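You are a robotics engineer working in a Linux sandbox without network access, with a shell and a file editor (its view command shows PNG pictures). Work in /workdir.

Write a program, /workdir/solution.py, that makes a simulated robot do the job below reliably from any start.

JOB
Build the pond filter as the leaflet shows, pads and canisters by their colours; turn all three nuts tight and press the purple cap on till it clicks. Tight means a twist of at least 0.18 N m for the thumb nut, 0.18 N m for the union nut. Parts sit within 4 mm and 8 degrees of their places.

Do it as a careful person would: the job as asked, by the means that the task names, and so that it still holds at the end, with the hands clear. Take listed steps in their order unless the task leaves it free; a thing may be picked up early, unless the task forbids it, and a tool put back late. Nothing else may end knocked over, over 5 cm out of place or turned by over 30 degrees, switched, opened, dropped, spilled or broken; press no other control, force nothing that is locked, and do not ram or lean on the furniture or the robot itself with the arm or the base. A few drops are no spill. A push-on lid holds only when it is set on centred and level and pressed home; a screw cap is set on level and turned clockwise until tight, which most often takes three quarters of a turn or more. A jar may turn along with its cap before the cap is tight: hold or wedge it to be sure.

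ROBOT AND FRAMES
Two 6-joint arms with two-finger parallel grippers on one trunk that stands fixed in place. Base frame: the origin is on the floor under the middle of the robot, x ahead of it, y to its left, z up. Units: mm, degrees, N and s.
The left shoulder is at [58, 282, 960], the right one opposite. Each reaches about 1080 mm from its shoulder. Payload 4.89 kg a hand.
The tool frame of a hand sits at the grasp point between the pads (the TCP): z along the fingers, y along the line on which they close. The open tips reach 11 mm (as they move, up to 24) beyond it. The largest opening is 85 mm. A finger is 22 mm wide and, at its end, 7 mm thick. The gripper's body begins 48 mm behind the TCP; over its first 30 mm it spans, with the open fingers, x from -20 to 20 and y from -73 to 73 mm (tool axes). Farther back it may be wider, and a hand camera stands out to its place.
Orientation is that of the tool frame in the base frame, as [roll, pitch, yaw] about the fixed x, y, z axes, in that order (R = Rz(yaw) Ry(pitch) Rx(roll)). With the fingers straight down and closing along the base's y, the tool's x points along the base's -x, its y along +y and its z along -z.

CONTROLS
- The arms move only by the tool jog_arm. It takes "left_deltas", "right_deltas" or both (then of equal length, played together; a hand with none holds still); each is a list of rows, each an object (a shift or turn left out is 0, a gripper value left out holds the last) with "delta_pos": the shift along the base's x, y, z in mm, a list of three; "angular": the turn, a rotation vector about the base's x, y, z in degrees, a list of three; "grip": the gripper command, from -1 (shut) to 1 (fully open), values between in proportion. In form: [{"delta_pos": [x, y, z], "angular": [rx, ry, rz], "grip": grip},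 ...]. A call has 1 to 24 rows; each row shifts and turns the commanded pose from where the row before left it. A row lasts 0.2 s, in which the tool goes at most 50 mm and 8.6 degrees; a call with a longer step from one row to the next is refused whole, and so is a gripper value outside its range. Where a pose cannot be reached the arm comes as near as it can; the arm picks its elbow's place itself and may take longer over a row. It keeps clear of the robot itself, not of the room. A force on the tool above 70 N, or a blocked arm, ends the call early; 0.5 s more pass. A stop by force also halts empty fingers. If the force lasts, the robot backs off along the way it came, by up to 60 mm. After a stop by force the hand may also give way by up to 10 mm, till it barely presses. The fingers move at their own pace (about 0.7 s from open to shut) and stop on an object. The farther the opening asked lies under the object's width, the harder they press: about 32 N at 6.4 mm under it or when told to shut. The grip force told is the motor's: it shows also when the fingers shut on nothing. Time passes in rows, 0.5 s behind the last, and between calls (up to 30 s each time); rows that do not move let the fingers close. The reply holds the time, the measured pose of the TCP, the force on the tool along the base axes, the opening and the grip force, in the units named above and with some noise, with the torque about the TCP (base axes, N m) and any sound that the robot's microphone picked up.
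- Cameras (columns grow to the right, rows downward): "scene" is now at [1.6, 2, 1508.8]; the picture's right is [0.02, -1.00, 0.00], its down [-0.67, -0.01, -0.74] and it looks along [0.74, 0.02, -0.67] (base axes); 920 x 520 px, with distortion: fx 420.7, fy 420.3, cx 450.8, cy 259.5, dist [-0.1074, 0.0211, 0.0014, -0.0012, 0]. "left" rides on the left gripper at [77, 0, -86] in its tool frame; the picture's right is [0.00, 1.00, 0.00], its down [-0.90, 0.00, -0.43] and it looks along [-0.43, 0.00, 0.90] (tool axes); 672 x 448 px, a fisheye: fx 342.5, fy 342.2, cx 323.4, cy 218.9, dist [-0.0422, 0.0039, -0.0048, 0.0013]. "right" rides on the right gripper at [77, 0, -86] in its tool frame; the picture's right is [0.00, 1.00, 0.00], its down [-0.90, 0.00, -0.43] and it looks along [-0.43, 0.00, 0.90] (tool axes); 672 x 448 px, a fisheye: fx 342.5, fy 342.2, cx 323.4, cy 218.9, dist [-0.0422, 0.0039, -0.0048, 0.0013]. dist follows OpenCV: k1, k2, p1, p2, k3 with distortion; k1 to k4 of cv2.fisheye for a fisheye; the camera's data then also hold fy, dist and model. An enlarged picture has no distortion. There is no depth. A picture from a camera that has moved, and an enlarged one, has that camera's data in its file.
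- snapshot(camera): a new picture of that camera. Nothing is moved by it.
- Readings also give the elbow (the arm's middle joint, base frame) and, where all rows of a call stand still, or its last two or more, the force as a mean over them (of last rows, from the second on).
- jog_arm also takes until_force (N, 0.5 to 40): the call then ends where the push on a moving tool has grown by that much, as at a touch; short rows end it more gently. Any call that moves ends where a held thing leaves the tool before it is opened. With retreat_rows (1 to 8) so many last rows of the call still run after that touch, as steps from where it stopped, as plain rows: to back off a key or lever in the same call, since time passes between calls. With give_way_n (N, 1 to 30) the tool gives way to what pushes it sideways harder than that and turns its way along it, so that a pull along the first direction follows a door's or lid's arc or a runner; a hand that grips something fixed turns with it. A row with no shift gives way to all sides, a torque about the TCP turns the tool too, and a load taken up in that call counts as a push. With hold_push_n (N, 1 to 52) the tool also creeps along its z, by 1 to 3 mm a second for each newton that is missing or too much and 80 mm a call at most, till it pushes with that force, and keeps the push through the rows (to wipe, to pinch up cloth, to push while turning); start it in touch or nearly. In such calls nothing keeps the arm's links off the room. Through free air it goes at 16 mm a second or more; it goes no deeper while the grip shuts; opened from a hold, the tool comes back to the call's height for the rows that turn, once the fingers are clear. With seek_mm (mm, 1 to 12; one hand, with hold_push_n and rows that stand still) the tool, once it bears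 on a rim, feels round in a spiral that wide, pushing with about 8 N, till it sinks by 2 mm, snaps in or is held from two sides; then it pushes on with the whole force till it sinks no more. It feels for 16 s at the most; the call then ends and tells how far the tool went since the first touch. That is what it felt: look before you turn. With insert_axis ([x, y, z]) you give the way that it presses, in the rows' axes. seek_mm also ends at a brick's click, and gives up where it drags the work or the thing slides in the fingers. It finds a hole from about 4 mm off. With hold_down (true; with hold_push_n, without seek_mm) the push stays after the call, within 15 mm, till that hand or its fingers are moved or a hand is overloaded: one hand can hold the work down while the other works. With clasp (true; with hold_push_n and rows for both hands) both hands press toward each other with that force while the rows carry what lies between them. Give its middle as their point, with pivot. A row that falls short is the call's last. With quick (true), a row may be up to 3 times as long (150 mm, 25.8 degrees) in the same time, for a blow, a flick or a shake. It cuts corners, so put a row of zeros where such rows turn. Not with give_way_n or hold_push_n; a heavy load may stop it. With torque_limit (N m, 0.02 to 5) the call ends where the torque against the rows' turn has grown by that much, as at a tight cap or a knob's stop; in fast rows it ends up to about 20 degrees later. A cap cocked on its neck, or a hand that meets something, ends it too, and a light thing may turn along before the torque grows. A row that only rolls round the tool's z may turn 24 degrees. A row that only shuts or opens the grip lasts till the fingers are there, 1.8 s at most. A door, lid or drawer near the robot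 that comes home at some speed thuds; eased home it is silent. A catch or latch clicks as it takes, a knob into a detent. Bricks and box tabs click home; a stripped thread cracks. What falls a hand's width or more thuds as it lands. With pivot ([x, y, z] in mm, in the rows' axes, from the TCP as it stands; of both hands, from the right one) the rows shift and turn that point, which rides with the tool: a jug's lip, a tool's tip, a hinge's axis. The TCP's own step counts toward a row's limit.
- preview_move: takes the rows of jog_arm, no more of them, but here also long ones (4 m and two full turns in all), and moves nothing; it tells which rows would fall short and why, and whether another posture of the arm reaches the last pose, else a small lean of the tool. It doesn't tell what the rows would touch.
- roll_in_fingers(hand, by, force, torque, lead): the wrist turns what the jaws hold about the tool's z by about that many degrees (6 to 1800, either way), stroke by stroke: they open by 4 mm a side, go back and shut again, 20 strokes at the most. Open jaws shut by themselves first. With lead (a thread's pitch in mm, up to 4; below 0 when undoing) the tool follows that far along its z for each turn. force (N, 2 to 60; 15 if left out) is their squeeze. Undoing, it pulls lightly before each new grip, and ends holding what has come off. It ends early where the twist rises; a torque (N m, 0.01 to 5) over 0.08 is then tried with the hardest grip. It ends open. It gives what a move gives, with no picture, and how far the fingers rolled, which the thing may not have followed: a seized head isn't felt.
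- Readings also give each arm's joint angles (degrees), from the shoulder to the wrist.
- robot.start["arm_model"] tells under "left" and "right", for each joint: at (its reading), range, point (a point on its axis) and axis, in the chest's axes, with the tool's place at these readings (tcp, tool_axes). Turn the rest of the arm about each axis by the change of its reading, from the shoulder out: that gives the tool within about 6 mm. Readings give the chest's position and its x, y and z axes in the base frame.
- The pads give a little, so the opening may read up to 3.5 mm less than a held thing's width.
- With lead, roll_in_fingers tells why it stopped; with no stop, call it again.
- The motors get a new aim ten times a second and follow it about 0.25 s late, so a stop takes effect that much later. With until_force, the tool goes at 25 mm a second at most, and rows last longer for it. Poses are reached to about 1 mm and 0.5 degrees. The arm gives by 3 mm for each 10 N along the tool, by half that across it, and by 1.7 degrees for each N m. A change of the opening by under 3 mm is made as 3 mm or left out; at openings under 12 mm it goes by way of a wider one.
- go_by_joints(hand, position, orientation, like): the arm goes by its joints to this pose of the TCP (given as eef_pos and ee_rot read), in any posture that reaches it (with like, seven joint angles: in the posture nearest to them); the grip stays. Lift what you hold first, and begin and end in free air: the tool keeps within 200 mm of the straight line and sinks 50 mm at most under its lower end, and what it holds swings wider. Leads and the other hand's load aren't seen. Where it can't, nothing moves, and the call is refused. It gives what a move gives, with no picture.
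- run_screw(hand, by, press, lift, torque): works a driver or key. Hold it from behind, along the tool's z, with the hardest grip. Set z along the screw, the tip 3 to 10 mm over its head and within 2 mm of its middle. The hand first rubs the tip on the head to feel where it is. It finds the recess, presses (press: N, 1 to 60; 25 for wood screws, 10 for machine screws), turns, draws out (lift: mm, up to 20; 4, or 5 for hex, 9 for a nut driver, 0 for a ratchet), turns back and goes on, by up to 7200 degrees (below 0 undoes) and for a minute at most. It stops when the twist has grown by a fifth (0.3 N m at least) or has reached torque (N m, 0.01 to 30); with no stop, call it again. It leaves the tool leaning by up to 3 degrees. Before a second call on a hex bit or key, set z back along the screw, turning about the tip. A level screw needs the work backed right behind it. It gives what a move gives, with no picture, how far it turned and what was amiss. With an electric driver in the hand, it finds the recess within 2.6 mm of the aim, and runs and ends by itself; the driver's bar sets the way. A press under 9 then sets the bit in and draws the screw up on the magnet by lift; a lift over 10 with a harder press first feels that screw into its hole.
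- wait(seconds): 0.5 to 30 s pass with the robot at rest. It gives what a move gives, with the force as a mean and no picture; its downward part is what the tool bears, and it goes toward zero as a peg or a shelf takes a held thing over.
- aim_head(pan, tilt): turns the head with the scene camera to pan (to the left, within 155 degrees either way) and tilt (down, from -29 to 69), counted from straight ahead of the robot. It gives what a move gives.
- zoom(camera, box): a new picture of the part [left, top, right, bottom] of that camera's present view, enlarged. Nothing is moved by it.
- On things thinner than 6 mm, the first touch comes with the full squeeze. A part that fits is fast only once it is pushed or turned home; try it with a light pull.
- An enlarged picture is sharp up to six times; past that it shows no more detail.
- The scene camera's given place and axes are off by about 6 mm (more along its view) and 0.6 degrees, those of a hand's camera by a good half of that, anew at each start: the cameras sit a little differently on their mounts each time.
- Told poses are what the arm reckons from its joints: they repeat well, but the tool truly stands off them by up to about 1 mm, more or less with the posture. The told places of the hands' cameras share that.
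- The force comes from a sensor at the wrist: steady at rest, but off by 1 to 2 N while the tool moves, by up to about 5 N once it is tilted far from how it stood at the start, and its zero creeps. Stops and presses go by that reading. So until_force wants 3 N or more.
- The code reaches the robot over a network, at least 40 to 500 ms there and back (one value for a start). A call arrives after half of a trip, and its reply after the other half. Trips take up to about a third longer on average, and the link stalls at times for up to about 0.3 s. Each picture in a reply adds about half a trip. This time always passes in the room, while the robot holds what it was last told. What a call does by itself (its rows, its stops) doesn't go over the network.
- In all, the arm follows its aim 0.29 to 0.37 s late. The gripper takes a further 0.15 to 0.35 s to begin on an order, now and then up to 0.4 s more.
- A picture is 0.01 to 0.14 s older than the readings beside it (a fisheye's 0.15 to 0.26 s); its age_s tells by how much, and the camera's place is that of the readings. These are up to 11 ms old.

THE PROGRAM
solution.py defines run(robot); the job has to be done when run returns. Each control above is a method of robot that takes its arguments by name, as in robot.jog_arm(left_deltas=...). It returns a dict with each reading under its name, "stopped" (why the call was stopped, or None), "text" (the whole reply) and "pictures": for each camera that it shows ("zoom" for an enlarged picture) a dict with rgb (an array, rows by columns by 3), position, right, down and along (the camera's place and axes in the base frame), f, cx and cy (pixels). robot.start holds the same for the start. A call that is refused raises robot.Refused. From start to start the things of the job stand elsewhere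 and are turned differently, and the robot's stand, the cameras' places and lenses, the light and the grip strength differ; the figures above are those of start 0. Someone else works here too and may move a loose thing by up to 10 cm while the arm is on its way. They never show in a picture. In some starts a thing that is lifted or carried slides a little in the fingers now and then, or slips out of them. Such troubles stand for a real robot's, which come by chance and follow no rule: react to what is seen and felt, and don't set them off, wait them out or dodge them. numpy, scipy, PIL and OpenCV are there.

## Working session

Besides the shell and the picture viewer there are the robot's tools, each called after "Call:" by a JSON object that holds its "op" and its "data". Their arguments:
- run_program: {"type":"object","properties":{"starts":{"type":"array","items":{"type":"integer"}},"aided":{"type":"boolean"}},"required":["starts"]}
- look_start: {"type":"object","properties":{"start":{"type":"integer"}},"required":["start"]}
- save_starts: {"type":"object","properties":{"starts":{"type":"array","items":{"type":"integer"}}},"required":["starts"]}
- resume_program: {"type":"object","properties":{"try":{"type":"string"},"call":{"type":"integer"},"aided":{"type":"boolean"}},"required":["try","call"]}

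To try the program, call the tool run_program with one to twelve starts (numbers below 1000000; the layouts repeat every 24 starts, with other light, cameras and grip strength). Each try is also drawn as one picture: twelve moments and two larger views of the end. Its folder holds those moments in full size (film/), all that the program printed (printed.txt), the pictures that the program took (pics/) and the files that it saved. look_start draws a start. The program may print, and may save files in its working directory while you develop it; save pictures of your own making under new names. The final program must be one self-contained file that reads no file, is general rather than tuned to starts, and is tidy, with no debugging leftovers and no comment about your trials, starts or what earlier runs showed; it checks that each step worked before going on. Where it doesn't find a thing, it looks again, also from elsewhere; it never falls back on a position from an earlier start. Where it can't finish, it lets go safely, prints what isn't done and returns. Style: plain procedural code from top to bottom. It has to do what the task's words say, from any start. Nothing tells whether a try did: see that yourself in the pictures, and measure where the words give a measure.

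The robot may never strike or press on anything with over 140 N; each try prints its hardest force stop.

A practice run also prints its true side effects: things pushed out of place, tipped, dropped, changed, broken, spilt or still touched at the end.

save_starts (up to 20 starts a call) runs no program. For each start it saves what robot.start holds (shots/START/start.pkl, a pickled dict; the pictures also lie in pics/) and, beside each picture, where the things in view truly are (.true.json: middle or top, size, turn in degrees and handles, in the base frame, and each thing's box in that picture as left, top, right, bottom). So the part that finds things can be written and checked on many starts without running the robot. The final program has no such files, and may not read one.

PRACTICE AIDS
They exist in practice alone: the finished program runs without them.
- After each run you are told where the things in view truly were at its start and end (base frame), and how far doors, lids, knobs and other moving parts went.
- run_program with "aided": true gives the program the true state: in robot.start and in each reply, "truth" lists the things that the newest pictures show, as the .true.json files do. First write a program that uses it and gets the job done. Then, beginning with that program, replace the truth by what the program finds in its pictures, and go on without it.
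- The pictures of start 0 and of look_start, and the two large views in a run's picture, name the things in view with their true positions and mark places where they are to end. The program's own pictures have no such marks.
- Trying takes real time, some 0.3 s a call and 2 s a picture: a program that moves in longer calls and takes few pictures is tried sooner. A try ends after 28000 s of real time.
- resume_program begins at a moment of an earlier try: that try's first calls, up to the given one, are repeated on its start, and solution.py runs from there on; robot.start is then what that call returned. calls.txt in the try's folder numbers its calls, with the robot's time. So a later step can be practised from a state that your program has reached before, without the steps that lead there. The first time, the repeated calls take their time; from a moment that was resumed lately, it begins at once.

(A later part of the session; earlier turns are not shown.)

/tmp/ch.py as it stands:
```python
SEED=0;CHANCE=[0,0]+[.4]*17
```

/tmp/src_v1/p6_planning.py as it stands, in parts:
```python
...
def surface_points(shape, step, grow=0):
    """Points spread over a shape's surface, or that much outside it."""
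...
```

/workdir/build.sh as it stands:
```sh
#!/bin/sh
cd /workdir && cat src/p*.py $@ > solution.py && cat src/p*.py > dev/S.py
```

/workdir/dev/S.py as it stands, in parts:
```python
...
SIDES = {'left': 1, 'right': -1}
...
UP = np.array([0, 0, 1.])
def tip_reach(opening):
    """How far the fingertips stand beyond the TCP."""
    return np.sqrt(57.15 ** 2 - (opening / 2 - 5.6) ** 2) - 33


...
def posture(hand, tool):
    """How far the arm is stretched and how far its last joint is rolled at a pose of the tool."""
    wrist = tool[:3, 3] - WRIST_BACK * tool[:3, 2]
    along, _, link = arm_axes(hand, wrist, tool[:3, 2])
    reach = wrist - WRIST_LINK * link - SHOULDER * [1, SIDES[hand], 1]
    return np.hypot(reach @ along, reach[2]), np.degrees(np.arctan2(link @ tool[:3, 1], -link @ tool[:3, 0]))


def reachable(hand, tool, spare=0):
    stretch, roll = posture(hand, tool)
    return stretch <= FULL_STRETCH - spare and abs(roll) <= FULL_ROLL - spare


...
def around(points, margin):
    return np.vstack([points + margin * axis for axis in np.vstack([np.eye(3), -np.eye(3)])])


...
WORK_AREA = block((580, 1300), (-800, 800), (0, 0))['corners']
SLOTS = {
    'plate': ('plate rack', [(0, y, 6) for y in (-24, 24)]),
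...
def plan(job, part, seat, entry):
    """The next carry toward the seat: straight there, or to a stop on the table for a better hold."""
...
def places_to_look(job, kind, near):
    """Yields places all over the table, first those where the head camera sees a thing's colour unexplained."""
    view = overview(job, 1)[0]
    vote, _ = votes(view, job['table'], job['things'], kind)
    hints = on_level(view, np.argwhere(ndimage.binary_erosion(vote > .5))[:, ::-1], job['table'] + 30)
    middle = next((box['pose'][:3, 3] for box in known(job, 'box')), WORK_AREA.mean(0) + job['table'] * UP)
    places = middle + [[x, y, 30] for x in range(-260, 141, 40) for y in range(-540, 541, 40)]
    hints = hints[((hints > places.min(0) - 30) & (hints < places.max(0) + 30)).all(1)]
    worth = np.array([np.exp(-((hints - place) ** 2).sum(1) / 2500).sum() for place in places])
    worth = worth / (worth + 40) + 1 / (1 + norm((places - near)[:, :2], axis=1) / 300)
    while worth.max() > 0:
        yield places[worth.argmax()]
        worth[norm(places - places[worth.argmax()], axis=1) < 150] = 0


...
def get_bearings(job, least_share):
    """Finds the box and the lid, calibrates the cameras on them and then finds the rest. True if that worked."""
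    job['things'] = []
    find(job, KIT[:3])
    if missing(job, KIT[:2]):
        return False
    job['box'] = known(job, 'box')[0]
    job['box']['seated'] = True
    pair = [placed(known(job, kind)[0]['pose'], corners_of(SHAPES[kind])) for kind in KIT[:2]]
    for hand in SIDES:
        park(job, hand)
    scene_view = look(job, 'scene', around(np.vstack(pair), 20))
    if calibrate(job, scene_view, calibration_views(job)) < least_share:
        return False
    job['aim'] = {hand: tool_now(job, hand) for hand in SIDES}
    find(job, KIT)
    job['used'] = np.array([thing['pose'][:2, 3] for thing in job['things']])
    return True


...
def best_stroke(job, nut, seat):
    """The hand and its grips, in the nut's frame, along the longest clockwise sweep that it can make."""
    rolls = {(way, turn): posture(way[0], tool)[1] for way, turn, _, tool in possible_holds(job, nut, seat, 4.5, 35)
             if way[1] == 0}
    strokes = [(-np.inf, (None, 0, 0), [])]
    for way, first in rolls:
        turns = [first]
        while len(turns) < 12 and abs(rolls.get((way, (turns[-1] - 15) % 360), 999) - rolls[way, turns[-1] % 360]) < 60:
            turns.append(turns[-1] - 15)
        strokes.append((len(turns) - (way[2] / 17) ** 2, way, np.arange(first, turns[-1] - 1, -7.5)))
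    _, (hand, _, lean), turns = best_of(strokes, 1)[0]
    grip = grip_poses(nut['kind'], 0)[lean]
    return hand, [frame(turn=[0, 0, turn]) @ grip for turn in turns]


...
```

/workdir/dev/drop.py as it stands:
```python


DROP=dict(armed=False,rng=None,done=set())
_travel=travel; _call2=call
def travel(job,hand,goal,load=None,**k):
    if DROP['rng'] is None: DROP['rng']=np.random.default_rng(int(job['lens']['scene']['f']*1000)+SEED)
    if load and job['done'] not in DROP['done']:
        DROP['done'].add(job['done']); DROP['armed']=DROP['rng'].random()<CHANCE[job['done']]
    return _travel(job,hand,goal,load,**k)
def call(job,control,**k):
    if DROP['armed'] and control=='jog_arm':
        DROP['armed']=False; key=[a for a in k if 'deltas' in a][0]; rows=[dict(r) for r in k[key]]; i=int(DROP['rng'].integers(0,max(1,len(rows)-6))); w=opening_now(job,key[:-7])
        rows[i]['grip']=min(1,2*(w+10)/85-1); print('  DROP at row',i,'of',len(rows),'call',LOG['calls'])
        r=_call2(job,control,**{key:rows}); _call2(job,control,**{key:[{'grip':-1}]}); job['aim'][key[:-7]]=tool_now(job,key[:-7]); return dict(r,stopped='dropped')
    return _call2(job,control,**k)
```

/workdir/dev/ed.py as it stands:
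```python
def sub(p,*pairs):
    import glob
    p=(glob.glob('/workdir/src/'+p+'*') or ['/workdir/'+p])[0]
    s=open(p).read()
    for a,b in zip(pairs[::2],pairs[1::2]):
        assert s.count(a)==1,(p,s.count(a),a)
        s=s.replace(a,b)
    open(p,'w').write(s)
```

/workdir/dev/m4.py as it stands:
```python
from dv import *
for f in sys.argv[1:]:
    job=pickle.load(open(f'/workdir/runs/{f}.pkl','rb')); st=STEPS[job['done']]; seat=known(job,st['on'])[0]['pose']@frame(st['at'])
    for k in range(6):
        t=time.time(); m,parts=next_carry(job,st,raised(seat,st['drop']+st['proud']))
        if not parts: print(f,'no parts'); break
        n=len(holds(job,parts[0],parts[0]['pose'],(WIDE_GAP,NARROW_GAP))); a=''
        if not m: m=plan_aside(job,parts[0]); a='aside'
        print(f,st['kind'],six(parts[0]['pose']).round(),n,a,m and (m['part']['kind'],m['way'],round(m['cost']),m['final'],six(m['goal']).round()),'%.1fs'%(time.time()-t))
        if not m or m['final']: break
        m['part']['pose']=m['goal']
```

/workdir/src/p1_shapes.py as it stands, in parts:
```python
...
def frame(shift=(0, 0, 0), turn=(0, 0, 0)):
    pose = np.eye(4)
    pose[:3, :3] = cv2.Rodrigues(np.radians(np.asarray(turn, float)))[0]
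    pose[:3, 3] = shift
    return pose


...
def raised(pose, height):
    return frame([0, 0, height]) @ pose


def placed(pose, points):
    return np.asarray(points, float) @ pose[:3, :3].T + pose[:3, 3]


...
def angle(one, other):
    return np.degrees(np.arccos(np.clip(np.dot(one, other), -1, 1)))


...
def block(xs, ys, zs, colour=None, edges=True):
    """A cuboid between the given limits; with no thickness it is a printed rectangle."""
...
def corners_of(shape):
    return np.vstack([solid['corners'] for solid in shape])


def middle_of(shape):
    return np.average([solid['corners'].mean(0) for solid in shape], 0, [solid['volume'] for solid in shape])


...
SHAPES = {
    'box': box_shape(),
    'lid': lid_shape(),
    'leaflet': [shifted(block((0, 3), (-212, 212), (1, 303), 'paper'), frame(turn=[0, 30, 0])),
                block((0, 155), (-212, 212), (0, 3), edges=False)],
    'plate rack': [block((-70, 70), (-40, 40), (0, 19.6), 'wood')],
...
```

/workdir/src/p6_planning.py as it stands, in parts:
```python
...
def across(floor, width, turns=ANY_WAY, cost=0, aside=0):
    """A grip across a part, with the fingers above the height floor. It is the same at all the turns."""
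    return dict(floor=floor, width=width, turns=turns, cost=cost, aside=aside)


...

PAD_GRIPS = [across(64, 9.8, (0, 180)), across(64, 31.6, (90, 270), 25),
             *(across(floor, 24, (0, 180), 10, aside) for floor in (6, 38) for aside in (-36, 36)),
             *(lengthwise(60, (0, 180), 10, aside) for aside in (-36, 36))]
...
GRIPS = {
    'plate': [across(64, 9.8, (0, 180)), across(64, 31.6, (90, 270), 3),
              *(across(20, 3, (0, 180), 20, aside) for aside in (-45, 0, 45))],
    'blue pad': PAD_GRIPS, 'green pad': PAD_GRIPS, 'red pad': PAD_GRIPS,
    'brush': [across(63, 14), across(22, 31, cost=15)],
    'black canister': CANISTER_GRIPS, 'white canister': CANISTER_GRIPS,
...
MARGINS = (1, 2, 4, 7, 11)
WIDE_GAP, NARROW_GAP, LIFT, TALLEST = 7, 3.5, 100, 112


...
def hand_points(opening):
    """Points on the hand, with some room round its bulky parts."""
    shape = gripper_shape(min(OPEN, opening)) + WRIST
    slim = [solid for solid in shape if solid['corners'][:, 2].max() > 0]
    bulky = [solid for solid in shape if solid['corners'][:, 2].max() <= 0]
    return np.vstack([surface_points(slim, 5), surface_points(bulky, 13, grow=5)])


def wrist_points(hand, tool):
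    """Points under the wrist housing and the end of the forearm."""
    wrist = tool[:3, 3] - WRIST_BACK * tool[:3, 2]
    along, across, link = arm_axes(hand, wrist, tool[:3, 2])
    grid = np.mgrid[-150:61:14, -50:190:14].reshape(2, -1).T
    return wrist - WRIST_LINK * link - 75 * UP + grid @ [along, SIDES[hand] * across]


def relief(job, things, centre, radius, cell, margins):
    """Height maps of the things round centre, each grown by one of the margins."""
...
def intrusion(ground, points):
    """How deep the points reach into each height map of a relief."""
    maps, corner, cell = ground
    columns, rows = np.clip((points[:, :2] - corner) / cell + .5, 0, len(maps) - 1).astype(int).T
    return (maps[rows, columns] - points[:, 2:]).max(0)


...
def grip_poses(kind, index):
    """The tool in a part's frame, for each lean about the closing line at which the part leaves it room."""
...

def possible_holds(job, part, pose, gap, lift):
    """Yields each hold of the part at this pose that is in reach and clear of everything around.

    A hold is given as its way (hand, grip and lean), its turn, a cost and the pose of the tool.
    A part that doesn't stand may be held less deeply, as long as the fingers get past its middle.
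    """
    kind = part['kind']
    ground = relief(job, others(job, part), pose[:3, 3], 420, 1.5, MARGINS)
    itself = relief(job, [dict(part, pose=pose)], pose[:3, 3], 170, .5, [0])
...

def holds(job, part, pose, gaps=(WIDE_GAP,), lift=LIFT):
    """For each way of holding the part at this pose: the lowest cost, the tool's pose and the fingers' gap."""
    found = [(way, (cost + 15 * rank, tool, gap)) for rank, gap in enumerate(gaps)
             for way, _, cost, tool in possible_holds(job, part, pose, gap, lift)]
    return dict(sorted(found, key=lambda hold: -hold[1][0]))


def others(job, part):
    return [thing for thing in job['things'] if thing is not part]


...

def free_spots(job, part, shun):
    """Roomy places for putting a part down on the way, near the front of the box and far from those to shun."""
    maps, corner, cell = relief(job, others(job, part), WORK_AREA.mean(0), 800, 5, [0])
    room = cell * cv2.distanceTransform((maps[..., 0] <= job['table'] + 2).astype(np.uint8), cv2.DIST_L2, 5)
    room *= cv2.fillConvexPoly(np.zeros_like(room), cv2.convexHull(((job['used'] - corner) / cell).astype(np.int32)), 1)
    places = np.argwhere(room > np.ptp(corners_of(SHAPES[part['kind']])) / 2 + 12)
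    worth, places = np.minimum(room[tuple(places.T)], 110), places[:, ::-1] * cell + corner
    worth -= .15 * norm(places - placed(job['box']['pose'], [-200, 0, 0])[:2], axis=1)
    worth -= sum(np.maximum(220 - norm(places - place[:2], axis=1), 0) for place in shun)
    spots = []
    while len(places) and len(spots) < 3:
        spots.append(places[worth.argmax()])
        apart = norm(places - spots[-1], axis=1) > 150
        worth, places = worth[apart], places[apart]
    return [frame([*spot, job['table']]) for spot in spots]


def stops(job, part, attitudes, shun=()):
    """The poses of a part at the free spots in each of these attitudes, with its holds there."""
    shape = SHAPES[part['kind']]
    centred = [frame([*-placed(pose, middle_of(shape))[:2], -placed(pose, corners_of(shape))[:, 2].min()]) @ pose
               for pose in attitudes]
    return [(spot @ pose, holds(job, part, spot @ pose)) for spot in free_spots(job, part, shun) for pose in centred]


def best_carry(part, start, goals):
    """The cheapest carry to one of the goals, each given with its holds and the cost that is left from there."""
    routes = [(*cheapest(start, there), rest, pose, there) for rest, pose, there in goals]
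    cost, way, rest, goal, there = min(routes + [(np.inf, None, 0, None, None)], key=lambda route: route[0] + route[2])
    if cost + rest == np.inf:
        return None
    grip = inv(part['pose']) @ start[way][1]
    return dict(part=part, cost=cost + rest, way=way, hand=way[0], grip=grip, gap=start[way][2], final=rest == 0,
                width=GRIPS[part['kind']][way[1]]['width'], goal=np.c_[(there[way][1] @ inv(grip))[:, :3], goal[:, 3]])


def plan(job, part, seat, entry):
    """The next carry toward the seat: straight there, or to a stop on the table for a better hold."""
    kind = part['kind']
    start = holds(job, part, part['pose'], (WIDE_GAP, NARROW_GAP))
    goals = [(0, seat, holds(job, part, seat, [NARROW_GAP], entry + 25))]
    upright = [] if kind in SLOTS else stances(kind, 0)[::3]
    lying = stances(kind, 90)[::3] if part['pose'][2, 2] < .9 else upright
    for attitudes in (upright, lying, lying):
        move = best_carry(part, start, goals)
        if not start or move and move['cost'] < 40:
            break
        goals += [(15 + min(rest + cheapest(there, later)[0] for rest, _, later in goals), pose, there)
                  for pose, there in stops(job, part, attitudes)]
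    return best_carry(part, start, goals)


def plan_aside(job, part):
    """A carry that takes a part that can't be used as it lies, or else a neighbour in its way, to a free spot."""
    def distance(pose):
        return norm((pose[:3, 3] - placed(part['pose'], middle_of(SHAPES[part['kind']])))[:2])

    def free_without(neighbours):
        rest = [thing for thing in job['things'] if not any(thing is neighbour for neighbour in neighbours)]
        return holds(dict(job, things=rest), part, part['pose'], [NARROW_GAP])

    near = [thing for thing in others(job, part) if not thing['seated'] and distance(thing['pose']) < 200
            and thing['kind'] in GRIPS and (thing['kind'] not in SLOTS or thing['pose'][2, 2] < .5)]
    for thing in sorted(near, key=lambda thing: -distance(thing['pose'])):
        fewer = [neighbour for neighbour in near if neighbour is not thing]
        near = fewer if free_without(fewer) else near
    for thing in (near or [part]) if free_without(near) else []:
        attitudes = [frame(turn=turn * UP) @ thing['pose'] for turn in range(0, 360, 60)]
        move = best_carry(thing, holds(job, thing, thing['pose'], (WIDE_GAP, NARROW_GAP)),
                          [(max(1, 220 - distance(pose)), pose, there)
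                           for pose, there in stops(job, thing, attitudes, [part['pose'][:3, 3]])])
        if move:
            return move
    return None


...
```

View /workdir/pics/a.png

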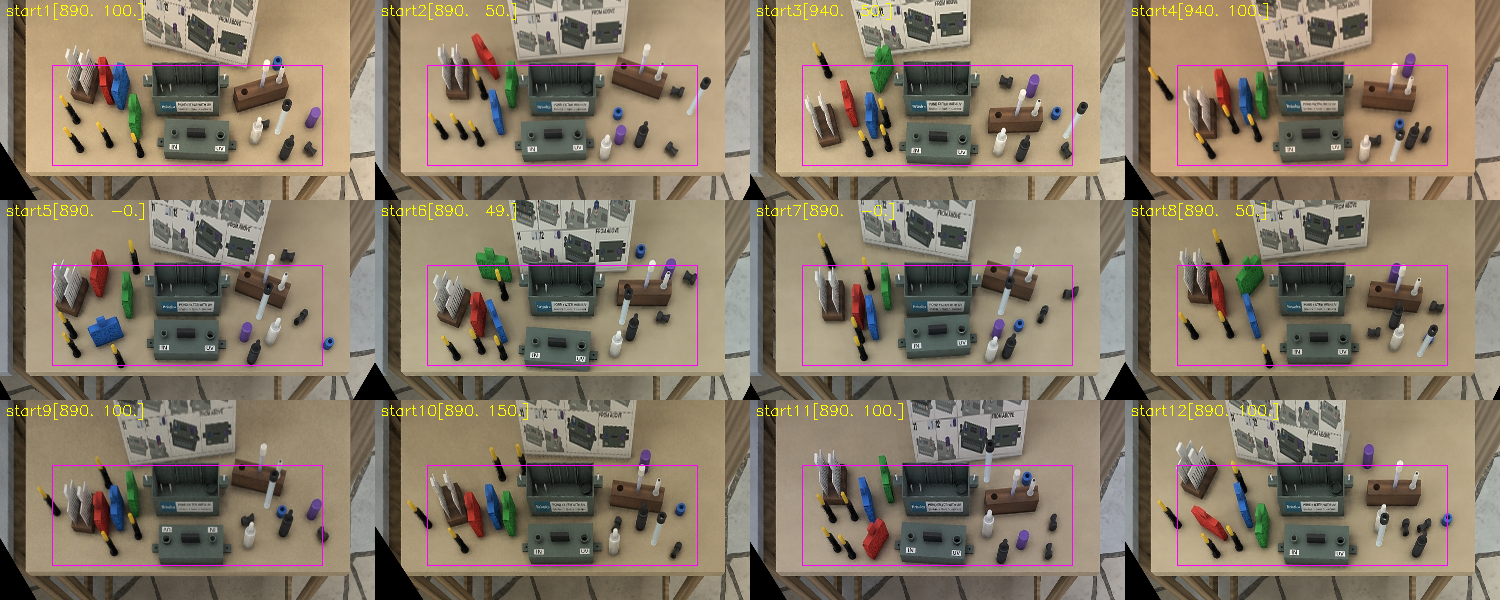

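```bash
cd /workdir/dev && python - <<'E'
from ed import sub
s=open('/workdir/src/p6_planning.py').read()
old=s[s.index('def free_spots'):s.index('def best_carry')]
sub('p6',old,'''def free_spots(job, part, shun):
    """Yields roomy places on the table, the best first, with a function that tells the room at any points."""
    maps, corner, cell = relief(job, others(job, part), WORK_AREA.mean(0), 900, 5, [0])
    top = cv2.convexHull(((placed(job['box']['pose'], TABLE_TOP)[:, :2] - corner) / cell).astype(np.int32))
    bare = cv2.fillConvexPoly(np.zeros(maps.shape[:2], np.uint8), top, 1) * (maps[..., 0] <= job['table'] + 2)
    room = cell * cv2.distanceTransform(bare, cv2.DIST_L2, 5)
    worth, places = np.minimum(room[room > 30], 110), np.argwhere(room > 30)[:, ::-1] * cell + corner
    for handy in (part['pose'][:3, 3], placed(job['box']['pose'], [-300, 0, 0])):
        worth -= .1 * norm(places - handy[:2], axis=1)
    for place in shun:
        worth -= np.maximum(220 - norm(places - place[:2], axis=1), 0)
    spots = []
    while len(places) and len(spots) < 5:
        spots.append(places[worth.argmax()])
        apart = norm(places - spots[-1], axis=1) > 130
        worth, places = worth[apart], places[apart]
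    return [frame([*spot, job['table']]) for spot in spots], (-room[..., None], corner, cell)


def stops(job, part, attitudes, shun=()):
    """The poses of a part at the free spots in each of these attitudes that fits, with its holds there."""
    shape, (spots, crowding) = SHAPES[part['kind']], free_spots(job, part, shun)
    centred = [frame([*-placed(pose, middle_of(shape))[:2], -placed(pose, corners_of(shape))[:, 2].min()]) @ pose
               for pose in attitudes]
    return [(spot @ pose, holds(job, part, spot @ pose, GAPS)) for spot in spots for pose in centred
            if intrusion(crowding, placed(spot @ pose, surface_points(shape, 12)) * [1, 1, 0])[0] < -12]


''','''"""Yields roomy places on the table, the best first, with a function that tells the room at any points."""''',
'''"""Roomy and handy places on the table, far from those to shun, and a map that lies deepest where there is most room."""''',
'''WIDE_GAP, NARROW_GAP, LIFT, TALLEST = 7, 3.5, 100, 112
''','''GAPS = USUAL_GAP, NARROW_GAP, WIDE_GAP = 7, 3.5, 16
LIFT, TALLEST = 100, 112
''','''def holds(job, part, pose, gaps=(WIDE_GAP,), lift=LIFT):
    """For each way of holding the part at this pose: the lowest cost, the tool's pose and the fingers' gap."""
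    found = [(way, (cost + 15 * rank, tool, gap)) for rank, gap in enumerate(gaps)
             for way, _, cost, tool in possible_holds(job, part, pose, gap, lift)]
    return dict(sorted(found, key=lambda hold: -hold[1][0]))
''','''def holds(job, part, pose, gaps=GAPS, lift=LIFT):
    """For each way of holding the part at this pose: the lowest cost, the tool's pose and the fingers' gap."""
    found = [(way, hold) for way, _, *hold in possible_holds(job, part, pose, gaps, lift)]
    return dict(sorted(found, key=lambda entry: -entry[1][0]))
''','holds(job, part, spot @ pose, GAPS)','holds(job, part, spot @ pose)',
"start = holds(job, part, part['pose'], (WIDE_GAP, NARROW_GAP))","start = holds(job, part, part['pose'])",
"holds(job, thing, thing['pose'], (WIDE_GAP, NARROW_GAP))","holds(job, thing, thing['pose'])",
"part, part['pose'], [NARROW_GAP])","part, part['pose'])",
s[s.index('def possible_holds'):s.index('def holds(')],'''def possible_holds(job, part, pose, gaps, lift):
    """Yields each hold of the part at this pose that is in reach and clear of everything around.

    A hold is given as its way (hand, grip and lean), its turn, a cost, the pose of the tool and the
    first of the gaps that will do between the open fingers and the part. A part that doesn't stand
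    may be held less deeply, as long as the fingers get past its middle.
    """
    kind = part['kind']
    ground = relief(job, others(job, part), pose[:3, 3], 420, 1.5, MARGINS)
    itself = relief(job, [dict(part, pose=pose)], pose[:3, 3], 170, .5, [0])

    def room_for(tool, width):
        shut = hand_points(width + 2)
        play = placed(tool, [0, 0, tip_reach(width) - 7])[2] - placed(tool, shut)[:, 2].min() - 2 if pose[2, 2] < .9 else 0
        for gap in gaps:
            opened = hand_points(width + 2 * gap)
            points = placed(tool, np.vstack([opened, shut[shut[:, 2] > -10]]))
            depths = intrusion(ground, points)
            rise = np.clip(depths[0] + .01, 0, play)
            if depths[0] <= rise and intrusion(itself, points[:len(opened)])[0] <= rise:
                return raised(tool, rise), gap, depths - rise
        return None

    for index, grip in enumerate(GRIPS[kind]):
        turned = np.array([pose @ frame(turn=turn * UP) for turn in grip['turns']])
        for lean, local in grip_poses(kind, index).items():
            for turn, tool in zip(grip['turns'], turned @ local):
                hands = [hand for hand in SIDES if abs(tool[2, 1]) < .72 and tool[2, 2] < -.6
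                         and reachable(hand, tool, 8) and reachable(hand, raised(tool, lift), 4)]
                room = hands and room_for(tool, grip['width'])
                for hand in hands if room else []:
                    tool, gap, depths = room
                    clear = np.maximum(depths, intrusion(ground, wrist_points(hand, tool))) <= 0
                    stretch, roll = posture(hand, raised(tool, lift))
                    cost = (20 / MARGINS[clear.sum() - 1] + (angle(tool[:3, 2], -UP) / 20) ** 2 + (roll / 120) ** 4
                            + max(0, stretch - 785) / 10 + (tool[2, 1] / .06) ** 2 + grip['cost'] + 15 * gaps.index(gap))
                    if clear[0]:
                        yield (hand, index, lean), turn, cost, tool, gap


''','''PAD_GRIPS = [across(64, 9.8, (0, 180)), across(64, 31.6, (90, 270), 25),
             *(across(floor, 24, (0, 180), 10, aside) for floor in (6, 38) for aside in (-36, 36)),''','''PAD_GRIPS = [across(64, 9.8, (0, 180)), *(across(64, 31.6, (90, 270), 25 + abs(aside), aside) for aside in (0, -8, 8)),
             *(across(floor, 24, (0, 180), 10, aside) for floor in (6, 38) for aside in (-36, 36)),''')
sub('p5','''SLOTS = {''','''TABLE_TOP = block((-280, 200), (-635, 635), (0, 0))['corners']
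SLOTS = {''')
sub('p7',"""    job['used'] = np.array([thing['pose'][:2, 3] for thing in job['things']])
""","",'''    places = middle + [[x, y, 30] for x in range(-260, 141, 40) for y in range(-540, 541, 40)]
    hints = hints[((hints > places.min(0) - 30) & (hints < places.max(0) + 30)).all(1)]
''','''    (front, right, _), (back, left, _) = TABLE_TOP.min(0) + 35, TABLE_TOP.max(0) - 30
    places = middle + np.mgrid[front:back:40, right:left:40, 30:31].reshape(3, -1).T
    hints = hints[((hints > places.min(0) - 20) & (hints < places.max(0) + 5)).all(1)]
''')
sub('p8',"for way, turn, _, tool in possible_holds(job, nut, seat, 4.5, 35)","for way, turn, _, tool, _ in possible_holds(job, nut, seat, [4.5], 35)")
E
cd .. && ./build.sh && cd dev && OPENBLAS_NUM_THREADS=1 python m4.py 025_start9/job105 025_start13/job125 024_start10/job237 024_start11/job462 024_start9/job600
```

```text
025_start9/job105 blue pad [825. 365. 746. -39.   0.  -1.] 8  ('blue pad', ('left', 2, -40), 129, np.False_, array([680., 485., 740.,   0.,  -0., -30.])) 11.9s
025_start9/job105 blue pad [680. 485. 740.   0.  -0. -30.] 116  ('blue pad', ('left', 0, -5), 22, True, array([890., 120., 760.,   0.,   0.,  -0.])) 0.7s
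025_start13/job125 green pad [846. 315. 746.   5.  63. 160.] 14  ('green pad', ('left', 3, -10), 98, True, array([890.,  90., 760.,   0.,   0., 180.])) 14.7s
024_start10/job237 plate [1247.  511.  743.  -78.  -51.   52.] 0 aside None 0.6s
024_start11/job462 plate [ 885.  198.  783.   10.  118. -110.] 12  ('plate', ('left', 1, -70), 92, np.False_, array([735., 579., 741., -87.,   0.,  -0.])) 2.1s
024_start11/job462 plate [940. 524. 746.   0.  -0. 178.] 41  ('plate', ('left', 0, -5), 4, True, array([890., 141., 746.,  -0.,  -0., 180.])) 0.6s
024_start9/job600 plate [897. 277. 786.  49.  73.   4.] 7 aside ('plate', ('left', 2, -90), 323, False, array([669., 616., 788.,   6.,  92.,  51.])) 9.3s
024_start9/job600 plate [669. 616. 788.   6.  92.  51.] 11 aside ('plate', ('left', 0, -75), 266, False, array([671., 356., 788.,  82.,  40., -44.])) 9.0s
024_start9/job600 plate [671. 356. 788.  82.  40. -44.] 18 aside ('plate', ('right', 0, 75), 265, False, array([ 711., -211.,  788.,  101.,   -7.,  -89.])) 8.7s
024_start9/job600 plate [ 711. -211.  788.  101.   -7.  -89.] 27 aside ('plate', ('right', 0, 80), 265, False, array([ 996., -371.,  788.,  101.,   -7.,  -89.])) 6.6s
024_start9/job600 plate [ 996. -371.  788.  101.   -7.  -89.] 16 aside ('plate', ('right', 0, 80), 265, False, array([ 711., -211.,  788.,  101.,   -7.,  -89.])) 7.6s
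024_start9/job600 plate [ 711. -211.  788.  101.   -7.  -89.] 27 aside ('plate', ('right', 0, 80), 265, False, array([ 996., -371.,  788.,  101.,   -7.,  -89.])) 7.0s
```

```bash
cd /workdir && echo 'SEED=1;CHANCE=[.5]*5+[.2]*4+[.4]*10' > /tmp/ch.py && echo 'run=guarded(all_steps)' > dev/all.py && ./build.sh dev/log.py /tmp/ch.py dev/drop.py dev/all.py && python -c "import solution" && cat > sm.sh <<'E'
#!/bin/sh
for d in /workdir/runs/$1*; do echo "#### $(basename $d) $(grep '^==' $d/printed.txt | tail -1)"; sed 's/  */ /g; s/; the commanded.*//; s/\. / /g; s/\.\]/]/g; s/np.False_/False/; s/\.0,/,/g' $d/printed.txt | grep -v '^ m \|take True\|lower True\|inspect True\|^ plan.*(\|^==.*True\|^ *$\|SURVEY scene [0-9]* [0-9]* missing \[\]\|^ leaflet\|^calibrated 0.[89]\|TWIST 0.[3-9]\|~ [0-9]* \(thud\|snap\)\|put False 0.0\|SCOUR.*\] 0.[0-4]' | cut -c1-${2:-130} | head -${3:-30}; done
E
```

```text
(no output)
```

Call:
{"op": "run_program", "data": {"starts": [14,15,16,17], "aided": true}}

```text
start 14: the program ran to its end; ended at 1899 s after 691 calls; force stops 0; side effects: none; picture: runs/026_start14/film.png
truly, at the start (base frame, mm): filter brush middle [662.0, 403.0, 781.0], turned 18.0 degrees; filter brush middle [867.0, 590.0, 781.0], turned -80.0 degrees; filter brush middle [1051.0, 338.0, 781.0], turned -22.0 degrees; filter brush middle [729.0, 317.0, 781.0], turned -164.0 degrees; slotted plate middle [950.0, 528.0, 787.0], turned -85.0 degrees; slotted plate middle [953.0, 480.0, 787.0], turned -85.0 degrees; coarse foam pad middle [869.0, 371.0, 781.0], turned -80.0 degrees; medium foam pad middle [922.0, 295.0, 781.0], turned -101.0 degrees; fine foam pad middle [803.0, 535.0, 781.0], turned 2.0 degrees; zeolite canister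 middle [720.0, -140.0, 781.0], turned -56.0 degrees; carbon canister middle [645.0, -168.0, 781.0], turned 56.0 degrees; filter lid middle [744.0, 93.0, 769.0], turned -90.0 degrees; quartz sleeve middle [965.0, -147.0, 792.0], turned -56.0 degrees; ultraviolet lamp middle [880.0, -212.0, 796.0], turned -99.0 degrees; hose tail middle [869.0, -279.0, 794.0], turned -99.0 degrees; thumb nut middle [740.0, -254.0, 753.0], turned -112.0 degrees
truly, at the end (base frame, mm): filter brush middle [920.0, 164.0, 787.0], turned 49.0 degrees; filter brush middle [861.0, 201.0, 787.0], turned -96.0 degrees; filter brush middle [920.0, 201.0, 787.0], turned -105.0 degrees; slotted plate middle [891.0, 141.0, 787.0], turned -90.0 degrees; slotted plate middle [890.0, 41.0, 787.0], turned 90.0 degrees; coarse foam pad middle [890.0, 120.0, 787.0], turned -90.0 degrees; medium foam pad middle [890.0, 91.0, 787.0], turned -90.0 degrees; fine foam pad middle [890.0, 62.0, 787.0], turned -90.0 degrees; zeolite canister middle [852.0, 8.0, 787.0], turned -39.0 degrees; carbon canister middle [927.0, 8.0, 787.0], turned 72.0 degrees; filter lid middle [891.0, 100.0, 835.0], turned -90.0 degrees; quartz sleeve middle [890.0, 8.0, 809.0], turned -5.0 degrees; ultraviolet lamp middle [890.0, 8.0, 826.0], turned -75.0 degrees; hose tail middle [898.0, -53.0, 750.0], turned 14.0 degrees; thumb nut middle [890.0, 241.0, 834.0], turned -149.0 degrees; thumb nut middle [890.0, -41.0, 834.0], turned -103.0 degrees

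start 15: the program ran to its end; ended at 2875 s after 1403 calls; force stops 0; side effects: none; picture: runs/026_start15/film.png
truly, at the start (base frame, mm): filter brush middle [658.0, 273.0, 781.0], turned 39.0 degrees; filter brush middle [918.0, 541.0, 781.0], turned -171.0 degrees; filter brush middle [671.0, 393.0, 781.0], turned -135.0 degrees; filter brush middle [953.0, 207.0, 781.0], turned -96.0 degrees; slotted plate middle [867.0, 360.0, 787.0], turned -96.0 degrees; slotted plate middle [862.0, 312.0, 787.0], turned -96.0 degrees; coarse foam pad middle [758.0, 247.0, 781.0], turned -91.0 degrees; medium foam pad middle [843.0, 191.0, 781.0], turned -96.0 degrees; fine foam pad middle [739.0, 341.0, 781.0], turned 168.0 degrees; zeolite canister middle [674.0, -226.0, 781.0], turned -101.0 degrees; carbon canister middle [766.0, -296.0, 781.0], turned -167.0 degrees; filter lid middle [696.0, 51.0, 769.0], turned -89.0 degrees; quartz sleeve middle [822.0, -225.0, 792.0], turned 29.0 degrees; ultraviolet lamp middle [872.0, -294.0, 796.0], turned -83.0 degrees; hose tail middle [880.0, -361.0, 794.0], turned -83.0 degrees; thumb nut middle [681.0, -325.0, 753.0], turned -108.0 degrees
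truly, at the end (base frame, mm): filter brush middle [860.0, 101.0, 787.0], turned 62.0 degrees; filter brush middle [920.0, 101.0, 787.0], turned 99.0 degrees; filter brush middle [861.0, 65.0, 787.0], turned 140.0 degrees; filter brush middle [920.0, 64.0, 787.0], turned -81.0 degrees; slotted plate middle [890.0, -60.0, 787.0], turned -90.0 degrees; slotted plate middle [890.0, 41.0, 787.0], turned -90.0 degrees; coarse foam pad middle [891.0, 20.0, 787.0], turned -90.0 degrees; medium foam pad middle [891.0, -8.0, 787.0], turned -90.0 degrees; fine foam pad middle [890.0, -38.0, 787.0], turned 90.0 degrees; zeolite canister middle [852.0, -92.0, 787.0], turned -86.0 degrees; carbon canister middle [928.0, -92.0, 787.0], turned -152.0 degrees; filter lid middle [891.0, -1.0, 835.0], turned -90.0 degrees; quartz sleeve middle [891.0, -92.0, 809.0], turned 23.0 degrees; ultraviolet lamp middle [892.0, -93.0, 826.0], turned 52.0 degrees; hose tail middle [890.0, 82.0, 865.0], turned 59.0 degrees; thumb nut middle [890.0, -141.0, 834.0], turned -148.0 degrees

start 16: the program ran to its end; ended at 4032 s after 1695 calls; force stops 0; side effects: none; picture: runs/026_start16/film.png
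truly, at the start (base frame, mm): filter brush middle [726.0, 597.0, 781.0], turned 44.0 degrees; filter brush middle [679.0, 513.0, 781.0], turned 22.0 degrees; filter brush middle [658.0, 620.0, 781.0], turned -54.0 degrees; filter brush middle [805.0, 452.0, 781.0], turned 176.0 degrees; slotted plate middle [953.0, 509.0, 787.0], turned -106.0 degrees; slotted plate middle [940.0, 462.0, 787.0], turned -106.0 degrees; coarse foam pad middle [853.0, 369.0, 781.0], turned -114.0 degrees; medium foam pad middle [839.0, 289.0, 781.0], turned -86.0 degrees; fine foam pad middle [649.0, 345.0, 781.0], turned 167.0 degrees; zeolite canister middle [667.0, -124.0, 781.0], turned 165.0 degrees; carbon canister middle [740.0, -257.0, 781.0], turned 86.0 degrees; filter lid middle [723.0, 93.0, 769.0], turned -94.0 degrees; quartz sleeve middle [994.0, -281.0, 792.0], turned 168.0 degrees; ultraviolet lamp middle [895.0, -215.0, 796.0], turned -90.0 degrees; hose tail middle [895.0, -283.0, 794.0], turned -90.0 degrees; thumb nut middle [1004.0, -364.0, 753.0], turned 128.0 degrees
truly, at the end (base frame, mm): filter brush middle [858.0, 166.0, 787.0], turned -106.0 degrees; filter brush middle [858.0, 131.0, 787.0], turned -66.0 degrees; filter brush middle [918.0, 132.0, 787.0], turned -172.0 degrees; filter brush middle [918.0, 168.0, 787.0], turned -137.0 degrees; slotted plate middle [889.0, 107.0, 787.0], turned -89.0 degrees; slotted plate middle [890.0, 6.0, 787.0], turned -89.0 degrees; coarse foam pad middle [892.0, 88.0, 787.0], turned -92.0 degrees; medium foam pad middle [891.0, 58.0, 787.0], turned -89.0 degrees; fine foam pad middle [891.0, 28.0, 787.0], turned 91.0 degrees; zeolite canister middle [854.0, -27.0, 787.0], turned 180.0 degrees; carbon canister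 middle [928.0, -26.0, 787.0], turned 150.0 degrees; filter lid middle [890.0, 66.0, 835.0], turned -89.0 degrees; quartz sleeve middle [892.0, -27.0, 809.0], turned 165.0 degrees; ultraviolet lamp middle [891.0, -27.0, 826.0], turned -45.0 degrees; hose tail middle [888.0, 148.0, 865.0], turned -7.0 degrees; thumb nut middle [887.0, 207.0, 834.0], turned 77.0 degrees

start 17: the program ran to its end; ended at 2472 s after 892 calls; force stops 0; side effects: none; picture: runs/026_start17/film.png
truly, at the start (base frame, mm): filter brush middle [799.0, 366.0, 781.0], turned 68.0 degrees; filter brush middle [996.0, 620.0, 781.0], turned -27.0 degrees; filter brush middle [702.0, 355.0, 781.0], turned 32.0 degrees; filter brush middle [719.0, 589.0, 781.0], turned 97.0 degrees; slotted plate middle [860.0, 532.0, 787.0], turned -95.0 degrees; slotted plate middle [856.0, 484.0, 787.0], turned -95.0 degrees; coarse foam pad middle [1042.0, 347.0, 781.0], turned 174.0 degrees; medium foam pad middle [906.0, 329.0, 781.0], turned 113.0 degrees; fine foam pad middle [913.0, 430.0, 781.0], turned -88.0 degrees; zeolite canister middle [774.0, -109.0, 781.0], turned 45.0 degrees; carbon canister middle [678.0, -233.0, 781.0], turned 33.0 degrees; filter lid middle [708.0, 135.0, 769.0], turned -92.0 degrees; quartz sleeve middle [775.0, -277.0, 792.0], turned -18.0 degrees; ultraviolet lamp middle [992.0, -249.0, 796.0], turned -100.0 degrees; hose tail middle [980.0, -316.0, 794.0], turned -100.0 degrees; thumb nut middle [664.0, -418.0, 753.0], turned 143.0 degrees
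truly, at the end (base frame, mm): filter brush middle [921.0, 165.0, 787.0], turned -21.0 degrees; filter brush middle [920.0, 201.0, 787.0], turned 92.0 degrees; filter brush middle [860.0, 201.0, 787.0], turned -78.0 degrees; slotted plate middle [890.0, 41.0, 787.0], turned 90.0 degrees; slotted plate middle [890.0, 141.0, 787.0], turned -90.0 degrees; coarse foam pad middle [890.0, 120.0, 787.0], turned 90.0 degrees; medium foam pad middle [890.0, 91.0, 787.0], turned -90.0 degrees; fine foam pad middle [891.0, 61.0, 787.0], turned 90.0 degrees; zeolite canister middle [853.0, 8.0, 787.0], turned 49.0 degrees; carbon canister middle [928.0, 8.0, 787.0], turned 62.0 degrees; filter lid middle [890.0, 99.0, 835.0], turned -90.0 degrees; quartz sleeve middle [889.0, 7.0, 809.0], turned 3.0 degrees; ultraviolet lamp middle [890.0, 7.0, 826.0], turned 119.0 degrees; hose tail middle [890.0, 182.0, 865.0], turned -112.0 degrees; thumb nut middle [890.0, 241.0, 834.0], turned -147.0 degrees; thumb nut middle [890.0, -41.0, 834.0], turned -106.0 degrees
```

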